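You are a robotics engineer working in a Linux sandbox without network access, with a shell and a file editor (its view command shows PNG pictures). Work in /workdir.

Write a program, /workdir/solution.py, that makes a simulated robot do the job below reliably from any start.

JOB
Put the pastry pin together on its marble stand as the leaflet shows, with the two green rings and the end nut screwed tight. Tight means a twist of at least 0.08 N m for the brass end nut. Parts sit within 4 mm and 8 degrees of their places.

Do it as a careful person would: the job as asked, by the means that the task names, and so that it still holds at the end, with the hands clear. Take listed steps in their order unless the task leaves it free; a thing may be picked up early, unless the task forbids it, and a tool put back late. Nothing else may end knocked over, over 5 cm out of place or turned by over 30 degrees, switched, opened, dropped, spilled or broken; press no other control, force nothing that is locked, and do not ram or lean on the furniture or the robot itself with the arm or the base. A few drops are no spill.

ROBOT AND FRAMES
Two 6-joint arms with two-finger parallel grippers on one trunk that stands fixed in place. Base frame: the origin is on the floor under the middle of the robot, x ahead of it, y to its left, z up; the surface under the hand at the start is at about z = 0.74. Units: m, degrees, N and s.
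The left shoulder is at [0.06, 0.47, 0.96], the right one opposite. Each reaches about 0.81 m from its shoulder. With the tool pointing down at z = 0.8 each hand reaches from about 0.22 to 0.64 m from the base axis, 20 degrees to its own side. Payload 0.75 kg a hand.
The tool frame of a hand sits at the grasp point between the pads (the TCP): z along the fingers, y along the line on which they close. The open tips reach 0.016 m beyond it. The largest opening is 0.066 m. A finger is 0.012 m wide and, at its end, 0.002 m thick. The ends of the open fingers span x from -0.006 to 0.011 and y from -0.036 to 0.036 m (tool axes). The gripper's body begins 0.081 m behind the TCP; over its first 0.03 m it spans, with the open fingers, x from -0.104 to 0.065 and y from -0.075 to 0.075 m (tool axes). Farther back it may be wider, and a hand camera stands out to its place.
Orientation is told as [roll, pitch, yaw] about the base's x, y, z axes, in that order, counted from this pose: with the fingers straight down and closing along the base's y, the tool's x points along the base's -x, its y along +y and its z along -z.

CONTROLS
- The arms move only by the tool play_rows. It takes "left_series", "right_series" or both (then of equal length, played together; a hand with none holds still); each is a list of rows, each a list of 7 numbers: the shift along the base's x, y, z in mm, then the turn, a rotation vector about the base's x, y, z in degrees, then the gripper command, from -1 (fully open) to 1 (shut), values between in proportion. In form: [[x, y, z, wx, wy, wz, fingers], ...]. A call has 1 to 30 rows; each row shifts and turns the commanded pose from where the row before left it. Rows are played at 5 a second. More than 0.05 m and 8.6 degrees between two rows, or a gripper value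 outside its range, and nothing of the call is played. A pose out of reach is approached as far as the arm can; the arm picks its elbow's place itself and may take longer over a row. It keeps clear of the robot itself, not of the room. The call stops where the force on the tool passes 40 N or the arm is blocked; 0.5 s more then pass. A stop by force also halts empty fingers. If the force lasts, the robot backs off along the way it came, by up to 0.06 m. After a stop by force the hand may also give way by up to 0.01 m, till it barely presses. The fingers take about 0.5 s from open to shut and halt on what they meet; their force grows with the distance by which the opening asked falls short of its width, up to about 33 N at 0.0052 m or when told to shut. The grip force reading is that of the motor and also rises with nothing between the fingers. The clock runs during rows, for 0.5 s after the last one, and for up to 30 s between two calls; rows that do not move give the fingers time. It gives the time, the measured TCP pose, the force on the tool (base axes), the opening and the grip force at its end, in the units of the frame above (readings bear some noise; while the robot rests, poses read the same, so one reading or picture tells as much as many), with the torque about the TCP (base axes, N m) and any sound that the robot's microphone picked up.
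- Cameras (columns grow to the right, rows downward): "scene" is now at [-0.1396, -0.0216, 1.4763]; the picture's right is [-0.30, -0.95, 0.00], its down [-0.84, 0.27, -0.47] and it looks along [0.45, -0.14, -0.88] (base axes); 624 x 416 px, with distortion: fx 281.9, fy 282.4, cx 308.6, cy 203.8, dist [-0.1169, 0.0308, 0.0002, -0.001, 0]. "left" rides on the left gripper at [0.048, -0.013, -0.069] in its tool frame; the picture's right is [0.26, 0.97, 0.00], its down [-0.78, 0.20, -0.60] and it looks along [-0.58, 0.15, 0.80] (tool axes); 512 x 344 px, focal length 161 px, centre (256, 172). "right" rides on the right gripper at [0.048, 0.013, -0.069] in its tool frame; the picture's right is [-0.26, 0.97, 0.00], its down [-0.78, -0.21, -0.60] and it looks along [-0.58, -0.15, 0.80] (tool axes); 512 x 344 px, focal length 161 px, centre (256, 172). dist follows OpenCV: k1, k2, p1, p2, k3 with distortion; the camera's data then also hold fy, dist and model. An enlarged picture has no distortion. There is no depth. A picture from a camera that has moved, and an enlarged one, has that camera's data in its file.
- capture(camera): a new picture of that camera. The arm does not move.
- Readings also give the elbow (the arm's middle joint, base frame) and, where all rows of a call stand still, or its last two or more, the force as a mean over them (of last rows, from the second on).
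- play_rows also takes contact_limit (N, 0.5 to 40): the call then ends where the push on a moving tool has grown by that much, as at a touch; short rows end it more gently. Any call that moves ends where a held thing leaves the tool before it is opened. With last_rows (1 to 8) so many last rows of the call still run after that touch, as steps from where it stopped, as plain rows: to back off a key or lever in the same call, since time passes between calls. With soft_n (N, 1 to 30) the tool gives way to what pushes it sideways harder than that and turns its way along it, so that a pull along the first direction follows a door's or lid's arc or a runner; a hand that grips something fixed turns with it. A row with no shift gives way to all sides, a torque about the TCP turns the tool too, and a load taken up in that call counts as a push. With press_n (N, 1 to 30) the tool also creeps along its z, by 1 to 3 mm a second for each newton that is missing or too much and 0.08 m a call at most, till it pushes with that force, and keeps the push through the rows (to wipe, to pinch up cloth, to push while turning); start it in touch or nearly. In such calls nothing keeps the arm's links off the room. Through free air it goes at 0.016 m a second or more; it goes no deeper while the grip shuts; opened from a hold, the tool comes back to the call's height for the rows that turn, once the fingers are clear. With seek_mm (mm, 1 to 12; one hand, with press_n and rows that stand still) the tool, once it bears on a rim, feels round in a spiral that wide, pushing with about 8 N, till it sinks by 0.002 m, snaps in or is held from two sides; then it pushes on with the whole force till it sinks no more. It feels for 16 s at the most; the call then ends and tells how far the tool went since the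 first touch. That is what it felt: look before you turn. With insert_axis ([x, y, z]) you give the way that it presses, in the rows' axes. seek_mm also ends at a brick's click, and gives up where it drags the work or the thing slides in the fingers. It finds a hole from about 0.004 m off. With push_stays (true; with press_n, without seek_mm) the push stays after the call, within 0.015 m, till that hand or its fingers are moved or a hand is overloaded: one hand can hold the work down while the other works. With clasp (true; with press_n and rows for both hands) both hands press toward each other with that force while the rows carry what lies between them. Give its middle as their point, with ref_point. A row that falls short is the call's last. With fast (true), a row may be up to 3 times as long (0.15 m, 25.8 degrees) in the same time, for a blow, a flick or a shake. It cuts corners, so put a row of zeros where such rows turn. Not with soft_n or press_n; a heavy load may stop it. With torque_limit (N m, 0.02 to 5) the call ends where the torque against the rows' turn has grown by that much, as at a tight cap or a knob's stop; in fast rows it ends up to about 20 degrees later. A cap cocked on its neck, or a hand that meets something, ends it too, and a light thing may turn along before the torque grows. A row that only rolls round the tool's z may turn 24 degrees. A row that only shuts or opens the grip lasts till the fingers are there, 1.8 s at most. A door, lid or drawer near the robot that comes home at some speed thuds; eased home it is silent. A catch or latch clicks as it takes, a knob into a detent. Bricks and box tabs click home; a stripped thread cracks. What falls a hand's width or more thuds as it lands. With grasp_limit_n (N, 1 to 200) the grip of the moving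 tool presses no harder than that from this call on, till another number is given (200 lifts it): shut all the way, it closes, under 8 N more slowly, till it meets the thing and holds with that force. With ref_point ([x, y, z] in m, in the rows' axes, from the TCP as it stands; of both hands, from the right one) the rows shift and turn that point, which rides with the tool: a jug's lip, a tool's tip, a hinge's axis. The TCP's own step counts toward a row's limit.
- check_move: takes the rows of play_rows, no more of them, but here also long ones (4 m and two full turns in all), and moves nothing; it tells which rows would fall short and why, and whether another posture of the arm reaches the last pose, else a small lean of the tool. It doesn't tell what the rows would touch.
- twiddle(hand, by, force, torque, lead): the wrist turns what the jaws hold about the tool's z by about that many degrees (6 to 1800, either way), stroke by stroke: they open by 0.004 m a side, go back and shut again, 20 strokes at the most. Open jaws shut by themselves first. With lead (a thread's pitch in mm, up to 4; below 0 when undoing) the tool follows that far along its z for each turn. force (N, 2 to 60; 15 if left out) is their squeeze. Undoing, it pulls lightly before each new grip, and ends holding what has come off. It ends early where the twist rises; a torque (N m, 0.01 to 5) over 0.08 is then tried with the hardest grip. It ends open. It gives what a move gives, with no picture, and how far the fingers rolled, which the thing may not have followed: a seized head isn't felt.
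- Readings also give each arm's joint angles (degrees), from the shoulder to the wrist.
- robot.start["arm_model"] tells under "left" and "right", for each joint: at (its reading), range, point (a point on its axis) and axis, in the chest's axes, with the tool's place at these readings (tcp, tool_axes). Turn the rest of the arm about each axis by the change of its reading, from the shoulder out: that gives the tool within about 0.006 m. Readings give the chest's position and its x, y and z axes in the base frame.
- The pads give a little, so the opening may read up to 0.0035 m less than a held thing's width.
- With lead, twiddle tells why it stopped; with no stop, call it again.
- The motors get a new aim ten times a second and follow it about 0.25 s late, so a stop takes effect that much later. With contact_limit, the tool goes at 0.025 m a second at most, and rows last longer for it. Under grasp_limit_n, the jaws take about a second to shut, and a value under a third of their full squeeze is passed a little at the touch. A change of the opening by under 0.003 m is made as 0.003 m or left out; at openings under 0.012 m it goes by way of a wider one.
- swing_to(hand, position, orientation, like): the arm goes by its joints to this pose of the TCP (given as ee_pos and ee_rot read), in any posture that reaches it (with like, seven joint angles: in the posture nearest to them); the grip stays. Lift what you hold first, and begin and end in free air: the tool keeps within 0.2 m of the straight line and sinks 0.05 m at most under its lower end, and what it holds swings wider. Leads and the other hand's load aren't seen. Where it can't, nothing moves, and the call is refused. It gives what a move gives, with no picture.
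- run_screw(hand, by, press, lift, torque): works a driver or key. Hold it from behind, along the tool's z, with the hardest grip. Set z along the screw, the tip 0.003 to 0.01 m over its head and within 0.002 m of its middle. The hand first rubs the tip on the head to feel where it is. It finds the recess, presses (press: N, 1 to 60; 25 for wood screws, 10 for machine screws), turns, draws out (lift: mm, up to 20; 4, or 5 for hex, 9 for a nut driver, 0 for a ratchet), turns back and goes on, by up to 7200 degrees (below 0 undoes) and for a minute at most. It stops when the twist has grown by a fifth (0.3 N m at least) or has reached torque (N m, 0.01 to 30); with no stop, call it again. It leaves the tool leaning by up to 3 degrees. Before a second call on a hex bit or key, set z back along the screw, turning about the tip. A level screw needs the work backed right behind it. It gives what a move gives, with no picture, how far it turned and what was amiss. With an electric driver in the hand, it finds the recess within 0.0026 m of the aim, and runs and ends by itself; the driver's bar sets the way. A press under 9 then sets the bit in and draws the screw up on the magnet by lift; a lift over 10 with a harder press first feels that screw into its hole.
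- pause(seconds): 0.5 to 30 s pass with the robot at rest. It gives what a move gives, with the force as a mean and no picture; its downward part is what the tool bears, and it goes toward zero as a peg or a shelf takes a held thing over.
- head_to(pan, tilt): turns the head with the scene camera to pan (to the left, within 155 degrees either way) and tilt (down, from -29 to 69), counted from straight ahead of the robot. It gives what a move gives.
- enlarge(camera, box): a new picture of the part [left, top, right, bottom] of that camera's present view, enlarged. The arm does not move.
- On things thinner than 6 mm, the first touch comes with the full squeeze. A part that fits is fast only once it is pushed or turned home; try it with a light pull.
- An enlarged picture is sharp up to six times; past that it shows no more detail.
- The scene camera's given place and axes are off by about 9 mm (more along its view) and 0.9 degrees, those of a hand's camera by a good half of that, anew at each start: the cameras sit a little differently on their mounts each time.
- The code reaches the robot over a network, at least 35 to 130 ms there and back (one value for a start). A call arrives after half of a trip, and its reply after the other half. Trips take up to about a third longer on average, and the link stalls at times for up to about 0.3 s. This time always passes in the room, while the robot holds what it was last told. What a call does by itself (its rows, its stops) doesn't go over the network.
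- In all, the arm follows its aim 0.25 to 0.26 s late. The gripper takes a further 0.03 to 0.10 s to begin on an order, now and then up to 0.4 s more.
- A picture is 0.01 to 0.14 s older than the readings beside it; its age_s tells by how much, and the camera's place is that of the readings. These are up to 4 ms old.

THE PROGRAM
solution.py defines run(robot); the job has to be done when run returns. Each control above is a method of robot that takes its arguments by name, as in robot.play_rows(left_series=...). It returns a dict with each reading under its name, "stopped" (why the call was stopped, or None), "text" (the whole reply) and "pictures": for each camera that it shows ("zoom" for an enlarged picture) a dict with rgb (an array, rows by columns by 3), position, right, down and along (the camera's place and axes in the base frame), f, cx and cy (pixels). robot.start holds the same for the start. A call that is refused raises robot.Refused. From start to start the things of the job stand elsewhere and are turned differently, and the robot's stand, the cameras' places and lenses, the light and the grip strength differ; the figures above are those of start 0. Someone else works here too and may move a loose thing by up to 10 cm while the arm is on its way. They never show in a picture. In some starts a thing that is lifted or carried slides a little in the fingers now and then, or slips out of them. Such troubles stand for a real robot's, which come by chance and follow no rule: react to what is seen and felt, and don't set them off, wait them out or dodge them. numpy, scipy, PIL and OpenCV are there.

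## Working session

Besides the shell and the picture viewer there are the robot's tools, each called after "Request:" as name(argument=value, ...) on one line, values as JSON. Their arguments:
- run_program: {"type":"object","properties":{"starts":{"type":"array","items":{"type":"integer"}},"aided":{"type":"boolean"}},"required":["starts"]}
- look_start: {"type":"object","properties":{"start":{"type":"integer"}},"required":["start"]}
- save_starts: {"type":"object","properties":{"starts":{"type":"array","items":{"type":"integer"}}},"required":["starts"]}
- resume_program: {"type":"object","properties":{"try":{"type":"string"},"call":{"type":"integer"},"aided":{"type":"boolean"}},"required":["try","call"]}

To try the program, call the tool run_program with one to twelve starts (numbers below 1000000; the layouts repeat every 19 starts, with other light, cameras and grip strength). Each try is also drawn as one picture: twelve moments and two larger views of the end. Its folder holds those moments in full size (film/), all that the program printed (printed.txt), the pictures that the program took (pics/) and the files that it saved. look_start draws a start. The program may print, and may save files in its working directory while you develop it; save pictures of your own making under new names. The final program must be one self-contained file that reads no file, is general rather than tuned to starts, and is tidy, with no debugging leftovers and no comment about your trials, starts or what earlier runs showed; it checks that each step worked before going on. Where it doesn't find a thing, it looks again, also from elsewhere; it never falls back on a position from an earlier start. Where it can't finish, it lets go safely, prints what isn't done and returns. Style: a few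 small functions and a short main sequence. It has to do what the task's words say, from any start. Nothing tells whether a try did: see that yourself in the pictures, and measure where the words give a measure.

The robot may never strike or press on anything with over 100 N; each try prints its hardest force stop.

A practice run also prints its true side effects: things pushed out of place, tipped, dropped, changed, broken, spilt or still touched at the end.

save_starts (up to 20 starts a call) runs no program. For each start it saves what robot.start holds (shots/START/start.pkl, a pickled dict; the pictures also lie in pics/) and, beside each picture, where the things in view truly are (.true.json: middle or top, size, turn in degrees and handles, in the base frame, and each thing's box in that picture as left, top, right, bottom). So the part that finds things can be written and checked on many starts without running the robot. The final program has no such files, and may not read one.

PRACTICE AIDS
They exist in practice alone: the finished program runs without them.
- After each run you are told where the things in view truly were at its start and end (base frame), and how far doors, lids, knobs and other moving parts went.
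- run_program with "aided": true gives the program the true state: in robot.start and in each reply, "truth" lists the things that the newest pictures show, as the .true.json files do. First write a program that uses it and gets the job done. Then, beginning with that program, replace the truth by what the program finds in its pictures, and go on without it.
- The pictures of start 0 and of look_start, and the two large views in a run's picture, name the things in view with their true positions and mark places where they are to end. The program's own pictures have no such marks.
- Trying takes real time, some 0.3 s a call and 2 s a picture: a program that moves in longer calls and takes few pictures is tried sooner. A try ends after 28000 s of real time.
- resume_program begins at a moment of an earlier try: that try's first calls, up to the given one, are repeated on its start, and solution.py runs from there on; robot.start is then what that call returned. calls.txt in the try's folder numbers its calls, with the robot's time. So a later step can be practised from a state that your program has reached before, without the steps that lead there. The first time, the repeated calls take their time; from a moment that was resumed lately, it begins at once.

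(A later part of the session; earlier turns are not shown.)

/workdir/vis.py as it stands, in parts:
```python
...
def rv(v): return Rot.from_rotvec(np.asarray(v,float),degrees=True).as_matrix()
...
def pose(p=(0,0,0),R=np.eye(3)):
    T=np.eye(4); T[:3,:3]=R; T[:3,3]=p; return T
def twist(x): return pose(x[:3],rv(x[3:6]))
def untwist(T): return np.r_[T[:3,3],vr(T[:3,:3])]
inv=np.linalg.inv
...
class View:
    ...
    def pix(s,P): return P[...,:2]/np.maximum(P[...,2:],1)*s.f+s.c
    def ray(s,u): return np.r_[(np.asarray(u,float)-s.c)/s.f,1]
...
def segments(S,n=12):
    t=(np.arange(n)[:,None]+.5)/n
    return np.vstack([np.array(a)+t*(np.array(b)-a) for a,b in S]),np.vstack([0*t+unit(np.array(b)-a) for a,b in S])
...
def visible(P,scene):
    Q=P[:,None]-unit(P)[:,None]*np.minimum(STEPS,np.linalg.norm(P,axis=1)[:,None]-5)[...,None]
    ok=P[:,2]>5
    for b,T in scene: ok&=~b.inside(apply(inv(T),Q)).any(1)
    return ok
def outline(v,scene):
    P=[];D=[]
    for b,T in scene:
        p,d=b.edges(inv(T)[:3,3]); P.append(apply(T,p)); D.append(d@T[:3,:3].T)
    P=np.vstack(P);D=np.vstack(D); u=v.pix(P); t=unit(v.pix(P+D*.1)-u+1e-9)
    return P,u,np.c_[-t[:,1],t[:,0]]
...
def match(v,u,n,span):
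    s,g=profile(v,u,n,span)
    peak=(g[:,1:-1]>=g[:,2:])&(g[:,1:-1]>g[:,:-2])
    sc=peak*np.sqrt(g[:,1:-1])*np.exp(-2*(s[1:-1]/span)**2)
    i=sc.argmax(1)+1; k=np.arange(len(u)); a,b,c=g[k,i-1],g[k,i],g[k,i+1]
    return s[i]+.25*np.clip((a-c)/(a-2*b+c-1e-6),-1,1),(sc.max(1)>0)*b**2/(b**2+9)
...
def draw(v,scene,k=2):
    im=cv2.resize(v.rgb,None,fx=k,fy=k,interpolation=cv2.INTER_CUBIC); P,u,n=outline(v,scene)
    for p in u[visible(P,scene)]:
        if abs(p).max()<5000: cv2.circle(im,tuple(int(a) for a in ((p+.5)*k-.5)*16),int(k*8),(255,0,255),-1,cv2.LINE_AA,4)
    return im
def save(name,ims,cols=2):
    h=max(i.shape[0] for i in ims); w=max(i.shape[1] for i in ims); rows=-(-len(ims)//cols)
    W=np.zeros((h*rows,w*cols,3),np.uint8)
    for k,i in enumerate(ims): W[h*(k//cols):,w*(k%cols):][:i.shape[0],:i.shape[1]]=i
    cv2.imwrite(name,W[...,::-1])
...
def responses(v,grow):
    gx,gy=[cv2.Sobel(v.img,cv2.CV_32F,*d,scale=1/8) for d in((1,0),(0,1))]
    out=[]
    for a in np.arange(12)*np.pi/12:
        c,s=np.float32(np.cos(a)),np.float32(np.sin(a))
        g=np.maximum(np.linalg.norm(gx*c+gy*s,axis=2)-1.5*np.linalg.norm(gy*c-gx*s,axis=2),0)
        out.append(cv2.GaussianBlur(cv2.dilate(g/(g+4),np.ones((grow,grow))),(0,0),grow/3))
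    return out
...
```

Request:
run_program(starts=[7,12], aided=true)

```text
start 7: the program ran to its end; ended at 94 s after 93 calls; force stops 0; side effects: none; picture: runs/008_start7/film.png
truly, at the start (base frame, m): marble pin stand middle [0.449, -0.035, 0.762], turned -90.0 degrees; pin barrel middle [0.365, 0.005, 0.781], turned 178.0 degrees; green gauge ring middle [0.427, -0.16, 0.744], turned -85.0 degrees; green gauge ring middle [0.332, -0.27, 0.744], turned 126.0 degrees; handled axle middle [0.295, -0.042, 0.766], turned 84.0 degrees; loose pin handle middle [0.482, 0.133, 0.775], turned -54.0 degrees; brass end nut middle [0.395, 0.187, 0.749], turned 94.0 degrees; notched rest middle [0.333, -0.043, 0.754], turned -92.0 degrees; orange gauge ring middle [0.475, 0.215, 0.744], turned -90.0 degrees; orange gauge ring middle [0.475, -0.245, 0.744], turned -90.0 degrees; tamarind ball middle [0.39, 0.317, 0.755], turned -97.0 degrees; coconut tart middle [0.475, 0.317, 0.751], turned -90.0 degrees; pastry pin leaflet middle [0.671, 0.026, 0.873], turned -84.0 degrees; coconut tart middle [0.39, 0.393, 0.751], turned -97.0 degrees; pink coconut square middle [0.56, 0.317, 0.754], turned -83.0 degrees; coconut drop middle [0.475, 0.393, 0.754], turned -90.0 degrees
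truly, at the end (base frame, m): marble pin stand middle [0.449, -0.035, 0.762], turned -90.0 degrees; pin barrel middle [0.365, 0.005, 0.781], turned 178.0 degrees; green gauge ring middle [0.427, -0.16, 0.744], turned -85.0 degrees; green gauge ring middle [0.332, -0.27, 0.744], turned 126.0 degrees; handled axle middle [0.295, -0.042, 0.766], turned 84.0 degrees; loose pin handle middle [0.482, 0.133, 0.775], turned -54.0 degrees; brass end nut middle [0.395, 0.187, 0.749], turned 94.0 degrees; orange gauge ring middle [0.475, -0.245, 0.744], turned -90.0 degrees; short divider middle [0.302, 0.575, 0.759], turned -90.0 degrees; coconut tart middle [0.39, 0.393, 0.751], turned -97.0 degrees; short divider middle [0.331, 0.575, 0.759], turned -90.0 degrees; short divider middle [0.36, 0.575, 0.759], turned -90.0 degrees; long divider middle [0.389, 0.575, 0.759], turned -90.0 degrees; divider rack middle [0.36, 0.575, 0.747], turned -90.0 degrees; long divider middle [0.418, 0.575, 0.759], turned -90.0 degrees; tamarind ball middle [0.39, 0.317, 0.755], turned -97.0 degrees
skip [ 48.6842  24.2046  91.0782   3.9153  46.6372 176.7988]
skip [ 52.967   12.5037 109.7684 -23.895   32.8653 244.1188]
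skip [ 59.3496  20.9384  98.273  -43.4511  40.8475 266.9661]
skip [ 26.159   28.7308  83.4829  21.641   88.5161 234.3954]
skip [ 36.6001  22.1365  93.1826  14.396   69.4135 237.0021]
skip [ 26.0484  17.9778 100.7314  31.3619  67.1983 273.3796]
skip [ 16.4237  14.0872 117.9239  62.6003  57.2982 226.1319]
skip [ 18.8706  18.0248 113.303   70.0549  55.1069 245.3625]
skip [ 18.0336  15.6344 120.4966  66.715   55.0316 226.1173]
skip [ 24.9944   6.3099 134.9094 104.6308  34.3    235.0365]
skip [ 22.7933  10.6806 123.2284  68.3702  42.8129 259.1387]
skip [ 54.1058  45.3987  50.4376  -2.4212  81.1505 180.6556]
skip [ 54.2948  21.1073  99.5722  -3.8988  25.1248 200.4897]
skip [ 60.7319  43.1178  56.4058 -27.772   72.3338 230.8663]
skip [ 61.116   42.9345  57.9862 -23.1568  68.7503 232.6615]
skip [ 42.8552  28.0876  79.1084   9.5103  72.1957 242.6569]
skip [ 42.8863  32.7683  75.102    7.2211  84.6777 254.7184]
skip [ 27.8639  25.6555 101.6336  57.984   58.521  251.7797]
skip [ 27.9967  36.7158  80.6349  53.7086  75.2617 250.6675]
skip [ 33.8967  19.7444 112.5321  71.6313  45.0751 239.5817]

start 12: the program ran to its end; ended at 92 s after 93 calls; force stops 0; side effects: none; picture: runs/008_start12/film.png
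truly, at the start (base frame, m): marble pin stand middle [0.468, -0.023, 0.762], turned -88.0 degrees; pin barrel middle [0.371, 0.082, 0.781], turned -177.0 degrees; green gauge ring middle [0.471, -0.153, 0.744], turned 129.0 degrees; green gauge ring middle [0.371, -0.23, 0.744], turned -34.0 degrees; handled axle middle [0.305, 0.028, 0.766], turned 89.0 degrees; loose pin handle middle [0.41, 0.237, 0.775], turned 77.0 degrees; brass end nut middle [0.453, 0.107, 0.749], turned -120.0 degrees; notched rest middle [0.343, 0.03, 0.754], turned -87.0 degrees; orange gauge ring middle [0.475, -0.245, 0.744], turned -90.0 degrees; orange gauge ring middle [0.475, 0.215, 0.744], turned -90.0 degrees; tamarind ball middle [0.39, 0.317, 0.755], turned -97.0 degrees; coconut tart middle [0.475, 0.317, 0.751], turned -90.0 degrees; coconut tart middle [0.39, 0.393, 0.751], turned -97.0 degrees; pastry pin leaflet middle [0.67, -0.045, 0.873], turned -88.0 degrees; pink coconut square middle [0.56, 0.317, 0.754], turned -83.0 degrees; coconut drop middle [0.475, 0.393, 0.754], turned -90.0 degrees
truly, at the end (base frame, m): marble pin stand middle [0.468, -0.023, 0.762], turned -88.0 degrees; pin barrel middle [0.371, 0.082, 0.781], turned -177.0 degrees; green gauge ring middle [0.471, -0.153, 0.744], turned 129.0 degrees; green gauge ring middle [0.371, -0.23, 0.744], turned -34.0 degrees; handled axle middle [0.305, 0.028, 0.766], turned 89.0 degrees; loose pin handle middle [0.41, 0.237, 0.775], turned 77.0 degrees; brass end nut middle [0.453, 0.107, 0.749], turned -120.0 degrees; orange gauge ring middle [0.475, -0.245, 0.744], turned -90.0 degrees; coconut tart middle [0.39, 0.393, 0.751], turned -97.0 degrees; short divider middle [0.302, 0.575, 0.759], turned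 -90.0 degrees; short divider middle [0.331, 0.575, 0.759], turned -90.0 degrees; short divider middle [0.36, 0.575, 0.759], turned -90.0 degrees; long divider middle [0.389, 0.575, 0.759], turned -90.0 degrees; divider rack middle [0.36, 0.575, 0.747], turned -90.0 degrees; tamarind ball middle [0.39, 0.317, 0.755], turned -97.0 degrees; long divider middle [0.418, 0.575, 0.759], turned -90.0 degrees
skip [ 47.9373  27.986   84.7434   4.0528  49.2288 176.1466]
skip [ 51.854   15.8865 104.6532 -22.1446  34.0922 241.3333]
skip [ 58.0554  24.2762  92.7915 -41.4593  41.6668 263.5129]
skip [ 26.4483  32.9111  76.263   21.7451  91.2323 235.7894]
skip [ 36.4085  26.0279  86.788   14.1594  71.8766 237.4965]
skip [ 26.3821  21.6706  94.8552  30.9594  68.9031 274.8887]
skip [ 17.3752  17.2203 112.8744  61.932   57.5404 228.5537]
skip [ 19.6347  21.1755 107.9973  69.0081  55.2984 248.0806]
skip [ 18.91    18.626  115.4518  65.8592  55.277  228.7225]
skip [ 25.5532   9.4045 130.1924 102.8532  33.5535 237.7132]
skip [ 23.411   13.8812 118.2487  66.8398  43.0583 261.8199]
skip [ 51.8092  45.8969  49.5042  -2.3031  81.4882 178.2991]
skip [ 51.276   21.3942  99.1061   0.1303  25.2159 194.3167]
skip [ 58.3882  42.8788  56.848  -27.5263  71.0658 228.7841]
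skip [ 58.7653  42.6659  58.4828 -22.7991  67.6263 230.4427]
skip [ 40.3268  29.2732  77.0956   9.4649  73.4135 240.2743]
skip [ 40.448   33.9873  72.9468   6.6546  85.8899 252.488 ]
skip [ 25.3215  27.3804  98.5145  56.4062  61.0092 251.8472]
skip [ 25.8113  38.7819  76.7468  52.6457  77.9385 250.9487]
skip [ 30.9002  21.0831 110.1744  69.4015  47.5393 239.8779]
```

```bash
cd /workdir; cat > m3.py <<'EOF'
from vis import *
L,am,tr=pickle.load(open('runs/008_start7/views.pkl','rb'))
F=[x for x in L if x[0]=='rightf']; Z=[x for x in L if x[0]=='rightfz']
print([x[2]['right_gripper_width'] for x in F])
def grid(im,k):
    im=cv2.resize(im,None,fx=k,fy=k,interpolation=cv2.INTER_CUBIC)
    return (255*(im/255.)**.6).astype(np.uint8)
save('v/a.png',[grid(F[0][1]['rgb'],2),grid(F[3][1]['rgb'],2),grid(Z[0][1]['rgb'],2),grid(Z[3][1]['rgb'],2)])
for x in (F[0],Z[0]): print({k:v for k,v in x[1].items() if k!='rgb'})
EOF
python3 m3.py
```

```text
[0.0659, 0.0429, 0.0198, 0.0]
{'position': array([ 0.38, -0.14,  1.03]), 'right': array([ 0.97, -0.22, -0.14]), 'down': array([-0.21, -0.97,  0.08]), 'along': array([-0.15, -0.05, -0.99]), 'f': 161.3, 'cx': 256.0, 'cy': 172.0, 'age_s': 0.027}
{'position': array([ 0.38, -0.14,  1.03]), 'right': array([ 0.97, -0.22, -0.14]), 'down': array([-0.21, -0.97,  0.08]), 'along': array([-0.15, -0.05, -0.99]), 'f': 374.8, 'cx': 232.8, 'cy': 190.6, 'age_s': 0.044}
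```

View /workdir/v/a.png

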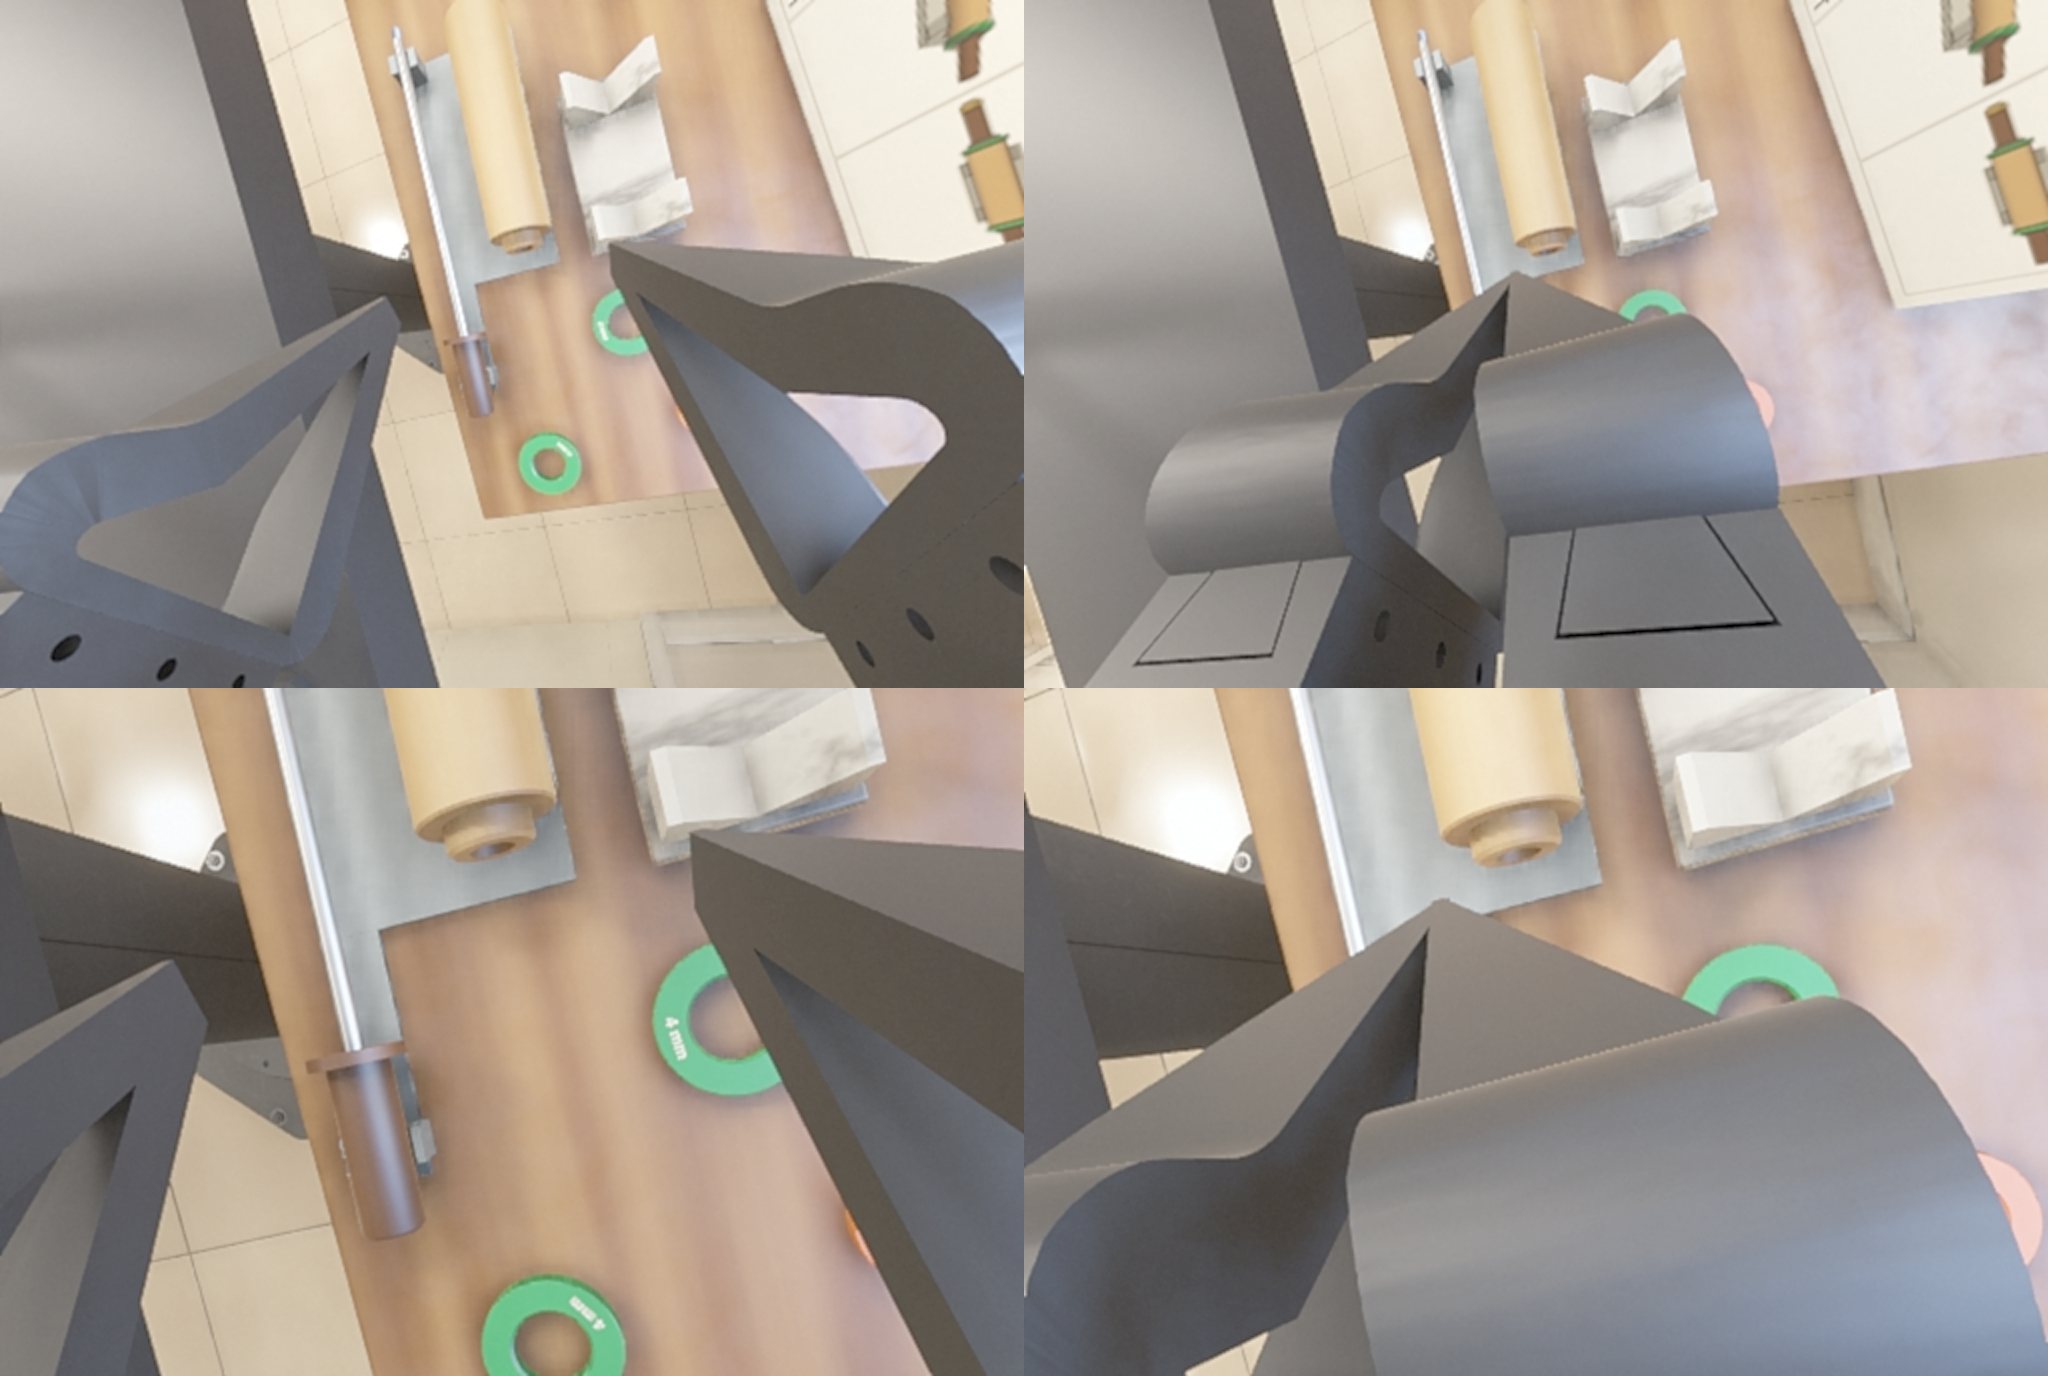

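```bash
cd /workdir; cat >> vis.py <<'EOF'
R0=np.diag([-1.,1,-1])
def tool(r,h): return pose(np.array(r[h+'_ee_pos'])*1000,Rot.from_euler('xyz',r[h+'_ee_rot'],degrees=True).as_matrix()@R0)
EOF
cat > m4.py <<'EOF'
from vis import *
L,am,tr=pickle.load(open('runs/008_start7/views.pkl','rb'))
for h in('right','left'):
    M=[untwist(inv(tool(x[2],h))@View(x[1]).T) for x in L if x[0] in(h,h+'f')]
    print(h,np.mean(M,0),np.std(M,0))
M=[]
for s in range(19):
    st=pickle.load(open(f'shots/{s}/start.pkl','rb'))
    M.append([untwist(inv(tool(st,h))@View(st['pictures'][h]).T) for h in('right','left')])
    print(s,[(c,round(p['f'],1),p['rgb'].shape[:2],'dist' in p) for c,p in st['pictures'].items()],M[-1][0][:3],st['pictures']['scene']['position'])
print(np.mean(M,0),np.std(M,0))
x=[x for x in L if x[0]=='rightf'][0]; v=View(x[1]); C=inv(tool(x[2],'right'))@v.T
for y,pts in((33,[(612,243),(611,275),(636,290),(783,605),(762,305),(790,393),(800,590)]),(-33,[(386,298),(401,323),(368,352),(328,635),(210,415),(220,483),(293,628)])):
    print(y,[ (lambda d:(C[:3,3]+d*(y-C[1,3])/d[1]).round(1).tolist())(C[:3,:3]@v.ray(np.array(p)/2-.25)) for p in pts])
EOF
python3 m4.py
```

```text
right [ 48.39  12.68 -69.33 -25.75 -33.45 100.8 ] [0.25 0.23 0.22 0.1  0.05 0.11]
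left [ 47.63 -12.31 -70.05 -31.12 -23.92  72.45] [0.48 0.35 0.3  0.14 0.16 0.11]
0 [('scene', 281.9, (416, 624), True), ('right', 161.3, (344, 512), False), ('left', 161.3, (344, 512), False)] [ 47.1   12.73 -69.77] [-0.14 -0.02  1.48]
1 [('scene', 330.9, (416, 624), True), ('right', 161.3, (344, 512), False), ('left', 161.3, (344, 512), False)] [ 47.93  11.9  -69.97] [-0.14 -0.03  1.48]
2 [('scene', 307.3, (416, 624), True), ('right', 161.3, (344, 512), False), ('left', 161.3, (344, 512), False)] [ 46.38  13.34 -68.45] [-0.14 -0.    1.48]
3 [('scene', 370.0, (416, 624), True), ('right', 161.3, (344, 512), False), ('left', 161.3, (344, 512), False)] [ 47.28  12.21 -69.74] [-0.12  0.01  1.5 ]
4 [('scene', 290.5, (416, 624), True), ('right', 161.3, (344, 512), False), ('left', 161.3, (344, 512), False)] [ 47.03  12.06 -69.95] [-0.12 -0.01  1.5 ]
5 [('scene', 350.1, (416, 624), True), ('right', 161.3, (344, 512), False), ('left', 161.3, (344, 512), False)] [ 48.04  11.81 -69.62] [-0.14 -0.    1.47]
6 [('scene', 326.5, (416, 624), True), ('right', 161.3, (344, 512), False), ('left', 161.3, (344, 512), False)] [ 48.13  12.17 -69.93] [-0.12 -0.01  1.49]
7 [('scene', 272.5, (416, 624), True), ('right', 161.3, (344, 512), False), ('left', 161.3, (344, 512), False)] [ 47.7   13.25 -69.86] [-0.11 -0.01  1.5 ]
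8 [('scene', 315.6, (416, 624), True), ('right', 161.3, (344, 512), False), ('left', 161.3, (344, 512), False)] [ 48.8   12.44 -69.35] [-0.12  0.    1.49]
9 [('scene', 284.7, (416, 624), True), ('right', 161.3, (344, 512), False), ('left', 161.3, (344, 512), False)] [ 48.2   12.78 -69.61] [-0.13 -0.02  1.48]
10 [('scene', 338.0, (416, 624), True), ('right', 161.3, (344, 512), False), ('left', 161.3, (344, 512), False)] [ 47.97  11.93 -70.02] [-0.13 -0.    1.48]
11 [('scene', 350.2, (416, 624), True), ('right', 161.3, (344, 512), False), ('left', 161.3, (344, 512), False)] [ 47.56  12.24 -69.43] [-0.13 -0.02  1.49]
12 [('scene', 342.0, (416, 624), True), ('right', 161.3, (344, 512), False), ('left', 161.3, (344, 512), False)] [ 48.43  12.18 -69.62] [-0.13  0.01  1.48]
13 [('scene', 297.7, (416, 624), True), ('right', 161.3, (344, 512), False), ('left', 161.3, (344, 512), False)] [ 48.43  13.03 -69.99] [-0.13  0.    1.48]
14 [('scene', 328.4, (416, 624), True), ('right', 161.3, (344, 512), False), ('left', 161.3, (344, 512), False)] [ 47.36  12.83 -69.74] [-0.12  0.01  1.5 ]
15 [('scene', 297.8, (416, 624), True), ('right', 161.3, (344, 512), False), ('left', 161.3, (344, 512), False)] [ 47.08  13.02 -70.07] [-0.11 -0.    1.5 ]
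16 [('scene', 327.4, (416, 624), True), ('right', 161.3, (344, 512), False), ('left', 161.3, (344, 512), False)] [ 48.48  12.35 -69.82] [-0.11 -0.01  1.51]
17 [('scene', 360.0, (416, 624), True), ('right', 161.3, (344, 512), False), ('left', 161.3, (344, 512), False)] [ 48.1   13.63 -69.88] [-0.14 -0.02  1.48]
18 [('scene', 310.1, (416, 624), True), ('right', 161.3, (344, 512), False), ('left', 161.3, (344, 512), False)] [ 48.5   12.81 -69.79] [-0.13 -0.02  1.48]
[[ 47.82  12.56 -69.72 -25.67 -33.38 100.8 ]
 [ 47.8  -12.76 -69.64 -31.14 -23.99  72.44]] [[0.62 0.52 0.35 0.07 0.05 0.05]
 [0.57 0.56 0.36 0.06 0.07 0.06]]
33 [[8.5, 33.0, 25.2], [-4.6, 33.0, 30.5], [4.6, 33.0, 2.6], [-10.0, 33.0, -56.3], [26.0, 33.0, -40.9], [19.7, 33.0, -47.2], [-2.8, 33.0, -56.7]]
-33 [[14.6, -33.0, 11.6], [5.6, -33.0, 12.1], [10.7, -33.0, -8.3], [-9.9, -33.0, -55.9], [27.2, -33.0, -41.6], [20.4, -33.0, -47.1], [-1.9, -33.0, -56.6]]
```

```bash
cd /workdir; cat >> vis.py <<'EOF'
def grid(*axes): return np.stack(np.meshgrid(*axes),-1).reshape(-1,len(axes))
def scores(v,scene,shifts,grow=5):
    key=('m',grow)
    if not hasattr(v,'maps'): v.maps={}
    if grow not in v.maps: v.maps[grow]=np.pad(np.array(responses(v,grow)),((0,0),(1,1),(1,1)),constant_values=.25)
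    maps=v.maps[grow]; H,W=v.rgb.shape[:2]
    P,u,n=outline(v,scene); ok=visible(P,scene); P=P[ok]; b=np.round(np.arctan2(n[ok,1],n[ok,0])*12/np.pi).astype(int)%12
    S=np.zeros(len(shifts))
    for p,k in zip(P,b):
        q=np.clip(v.pix(p+shifts)+1.5,0,[W+1,H+1]).astype(int); S+=maps[k,q[:,1],q[:,0]]
    return S/len(P)
class Wire:
    def __init__(s,S,n=20): s.E=segments(S,n)
    def edges(s,eye): return s.E
    def inside(s,P): return np.zeros(P.shape[:-1],bool)
EOF
cat > m4.py <<'EOF'
from vis import *
NOM={'right':twist([47.8,12.65,-69.7,-25.67,-33.38,100.8]),'left':twist([47.8,-12.65,-69.7,-31.14,-23.99,72.44])}
# A B D  Bend Aend H1 H2 Atip_outer Oend
P0=np.array([[11.5,0,17],[1,0,17],[8,0,-3],[-9,0,-50],[26,0,-38],[19,0,-45],[-2,0,-52],[11.5,2,17],[26,15,-38]],float)
def fingers(P,w):
    S=[]
    for sg in(1,-1):
        Q=(P+[0,w/2,0])*[1,sg,1]
        S+=[(Q[a],Q[b]) for a,b in((0,1),(1,3),(0,4),(2,5),(2,6),(7,8))]
    return Wire(S)
D=[]
for s in range(19):
    st=pickle.load(open(f'shots/{s}/start.pkl','rb'))
    for h in NOM: D.append((h,View(st['pictures'][h]),st[h+'_gripper_width']*1000))
a=np.arange(-10,10.1,1); G=grid(a,a,a)
ims=[]
for h,v,w in D[:8]:
    T=inv(NOM[h]); S=scores(v,[(fingers(P0,w),T)],G,3); t=G[S.argmax()]
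    print(h,t,S.max()); ims.append(draw(v,[(fingers(P0,w),pose(t)@T)],1.2))
save('v/a.png',[(255*(i/255.)**.6).astype(np.uint8) for i in ims[:6]],3)
EOF
time python3 m4.py
```

```text
right [ 2.  6. 10.] 0.7673581161846718
left [-1.  6.  1.] 0.7567433198913932
right [ 5.  6. -4.] 0.777410568172733
left [-2.  1.  0.] 0.728437696925054
right [ 4.  9. 10.] 0.7420328881281117
left [4. 2. 2.] 0.7501100759953261
right [ 2.  1. -9.] 0.7690934146133562
left [ 3.  1. -3.] 0.7042748524496952
real	0m1.885s
user	0m1.874s
sys	0m0.192s
```

View /workdir/v/a.png

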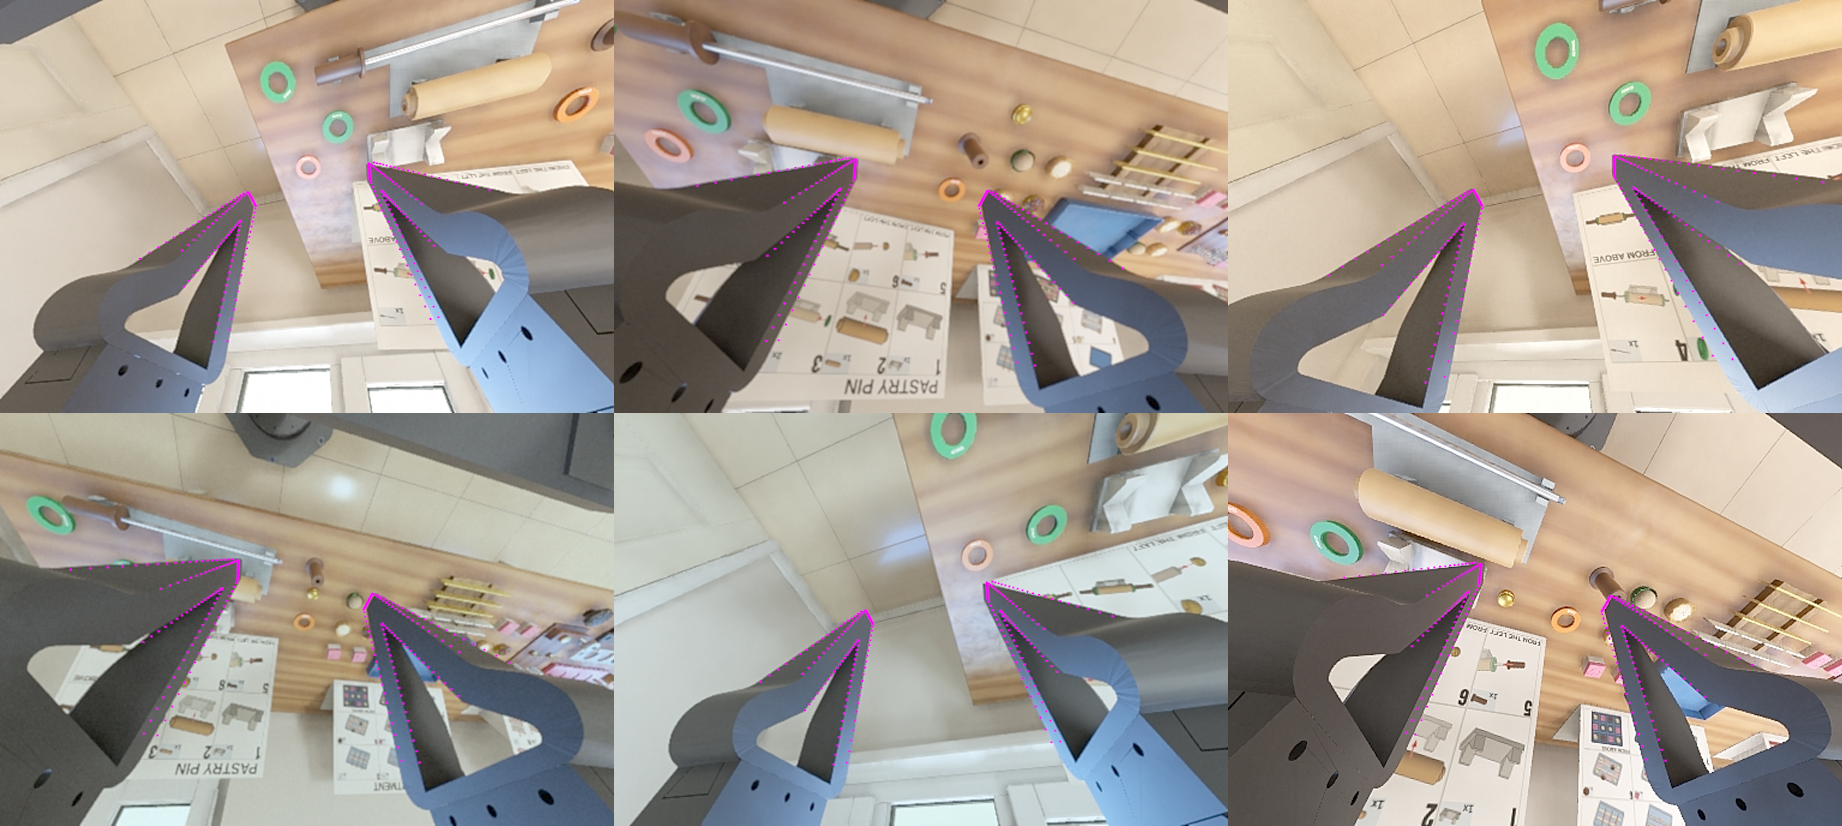

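```bash
cd /workdir; cat > m4.py <<'EOF'
from vis import *
NOM={'right':twist([47.8,12.65,-69.7,-25.67,-33.38,100.8]),'left':twist([47.8,-12.65,-69.7,-31.14,-23.99,72.44])}
P0=np.array([[11.5,0,17],[1,0,17],[8,0,-3],[-7,0,-50],[26,0,-38],[19,0,-45],[-1,0,-52],[11.5,2,17],[26,15,-38]],float)
def fingers(P,w):
    S=[]
    for sg in(1,-1):
        Q=(P+[0,w/2,0])*[1,sg,1]
        S+=[(Q[a],Q[b]) for a,b in((0,1),(1,3),(0,4),(2,5),(2,6),(7,8))]
    return Wire(S)
D=[]
for s in range(19):
    st=pickle.load(open(f'shots/{s}/start.pkl','rb'))
    for h in NOM: D.append([h,View(st['pictures'][h]),st[h+'_gripper_width']*1000,len(D)])
for s in(7,12):
    L,am,tr=pickle.load(open(f'runs/008_start{s}/views.pkl','rb'))
    for x in L:
        for k,h in enumerate(NOM):
            if x[0] in(h+'f',h+'fz') and x[2][h+'_gripper_width']>.015: D.append([h,View(x[1]),x[2][h+'_gripper_width']*1000,2*s+k])
a=np.arange(-14,14.1,1); G=grid(a,a,a)
E=np.zeros((38,6))
for h,v,w,i in D[:38]:
    T=inv(NOM[h]); S=scores(v,[(fingers(P0,w),T)],G,3); E[i,:3]=-NOM[h][:3,:3]@G[S.argmax()]; v.maps={}
def sc(h,w,P,e): return [(fingers(P.reshape(-1,3),w),inv(pose(NOM[h][:3,3]+e[:3],rv(e[3:])@NOM[h][:3,:3])))]
sigP=np.ones((9,3))*5; sigP[3:7,2]=.01; sigP[8,2]=.01; sigP[7,2]=.3
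P=P0.ravel().copy(); sig=np.r_[sigP.ravel(),np.tile([4,4,4,.4,.4,.4],38)]
x=np.r_[P,E.ravel()]; x0=np.r_[P,0*E.ravel()]
for span in(8,8,6,5,4,3,3,2,2,2):
    H=np.diag(1/sig**2); g=(x0-x)/sig**2; qs=[]
    for h,v,w,i in D:
        idx=np.r_[0:27,27+6*i:33+6*i]; y=x[idx]; f=lambda y:outline(v,sc(h,w,y[:27],y[27:]))
        Pp,u,n=f(y); ok=(u>3).all(1)&(u<[508,340]).all(1); u,n=u[ok],n[ok]; d,wt=match(v,u,n,span)
        Jm=np.array([((f(y+e)[1][ok]-u)*n).sum(1)/.01 for e in np.eye(33)*.01]).T
        ww=wt/(1+(d/(span/3))**2); H[np.ix_(idx,idx)]+=(Jm.T*ww)@Jm; g[idx]+=(Jm.T*ww)@d; qs.append(np.mean(wt*(abs(d)<1)))
    x+=np.linalg.solve(H,g); print(span,np.mean(qs))
E=x[27:].reshape(-1,6); print(x[:27].reshape(-1,3)); print(E.mean(0),E.std(0)); print(E[[0,1,14,15,20,21,24,25]]); print(np.array(qs))
save('v/a.png',[(255*(draw(v,sc(h,w,x[:27],E[i]),1.2)/255.)**.6).astype(np.uint8) for h,v,w,i in D[:3]+D[39:42]],3)
pickle.dump(E,open('E.pkl','wb'))
EOF
time python3 m4.py
```

```text
8 0.35824862
8 0.62582356
6 0.7110645
5 0.74228656
4 0.7585937
3 0.768434
3 0.77527946
2 0.7832355
2 0.79263407
2 0.7997478
[[ 10.32   0.12  15.84]
 [  0.48   0.    15.41]
 [  4.27   1.58  -2.51]
 [-20.31   4.96 -50.  ]
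 [ 21.53   3.62 -38.  ]
 [ 14.4    3.46 -45.  ]
 [-11.31   5.12 -52.  ]
 [ 10.01   0.79  17.  ]
 [ 21.9   21.87 -38.  ]]
[ 0.74 -0.39 -0.09 -0.11  0.   -0.06] [4.97 3.47 5.15 0.5  0.28 0.38]
[[ 9.84  1.   -6.39 -0.51  0.29 -0.29]
 [ 4.41 -0.46  0.42  0.31  0.09  0.47]
 [-1.72  2.6  -0.78 -0.25 -0.32 -0.01]
 [ 2.26  1.65 -3.52 -0.39  0.01 -0.65]
 [-4.13 -4.52  5.35 -0.31 -0.48  0.1 ]
 [-0.43 -0.79 -2.14  0.85  0.16 -0.06]
 [-1.97 -0.26  5.62  0.25  0.    1.01]
 [ 3.95 -9.52  1.05 -0.31 -0.28 -1.15]]
[0.95 0.91 0.9  0.88 0.93 0.94 0.94 0.88 0.86 0.9  0.88 0.9  0.9  0.89 0.86 0.9  0.93 0.85 0.9  0.86 0.92 0.92 0.91 0.85 0.74 0.7  0.92 0.86 0.94 0.87 0.93 0.89 0.91 0.88 0.89 0.89 0.95 0.91 0.82
 0.79 0.73 0.69 0.67 0.55 0.85 0.8  0.73 0.66 0.58 0.48 0.63 0.66 0.64 0.61 0.67 0.53 0.68 0.58 0.66 0.58 0.67 0.5 ]
real	0m15.517s
user	0m15.254s
sys	0m0.374s
```

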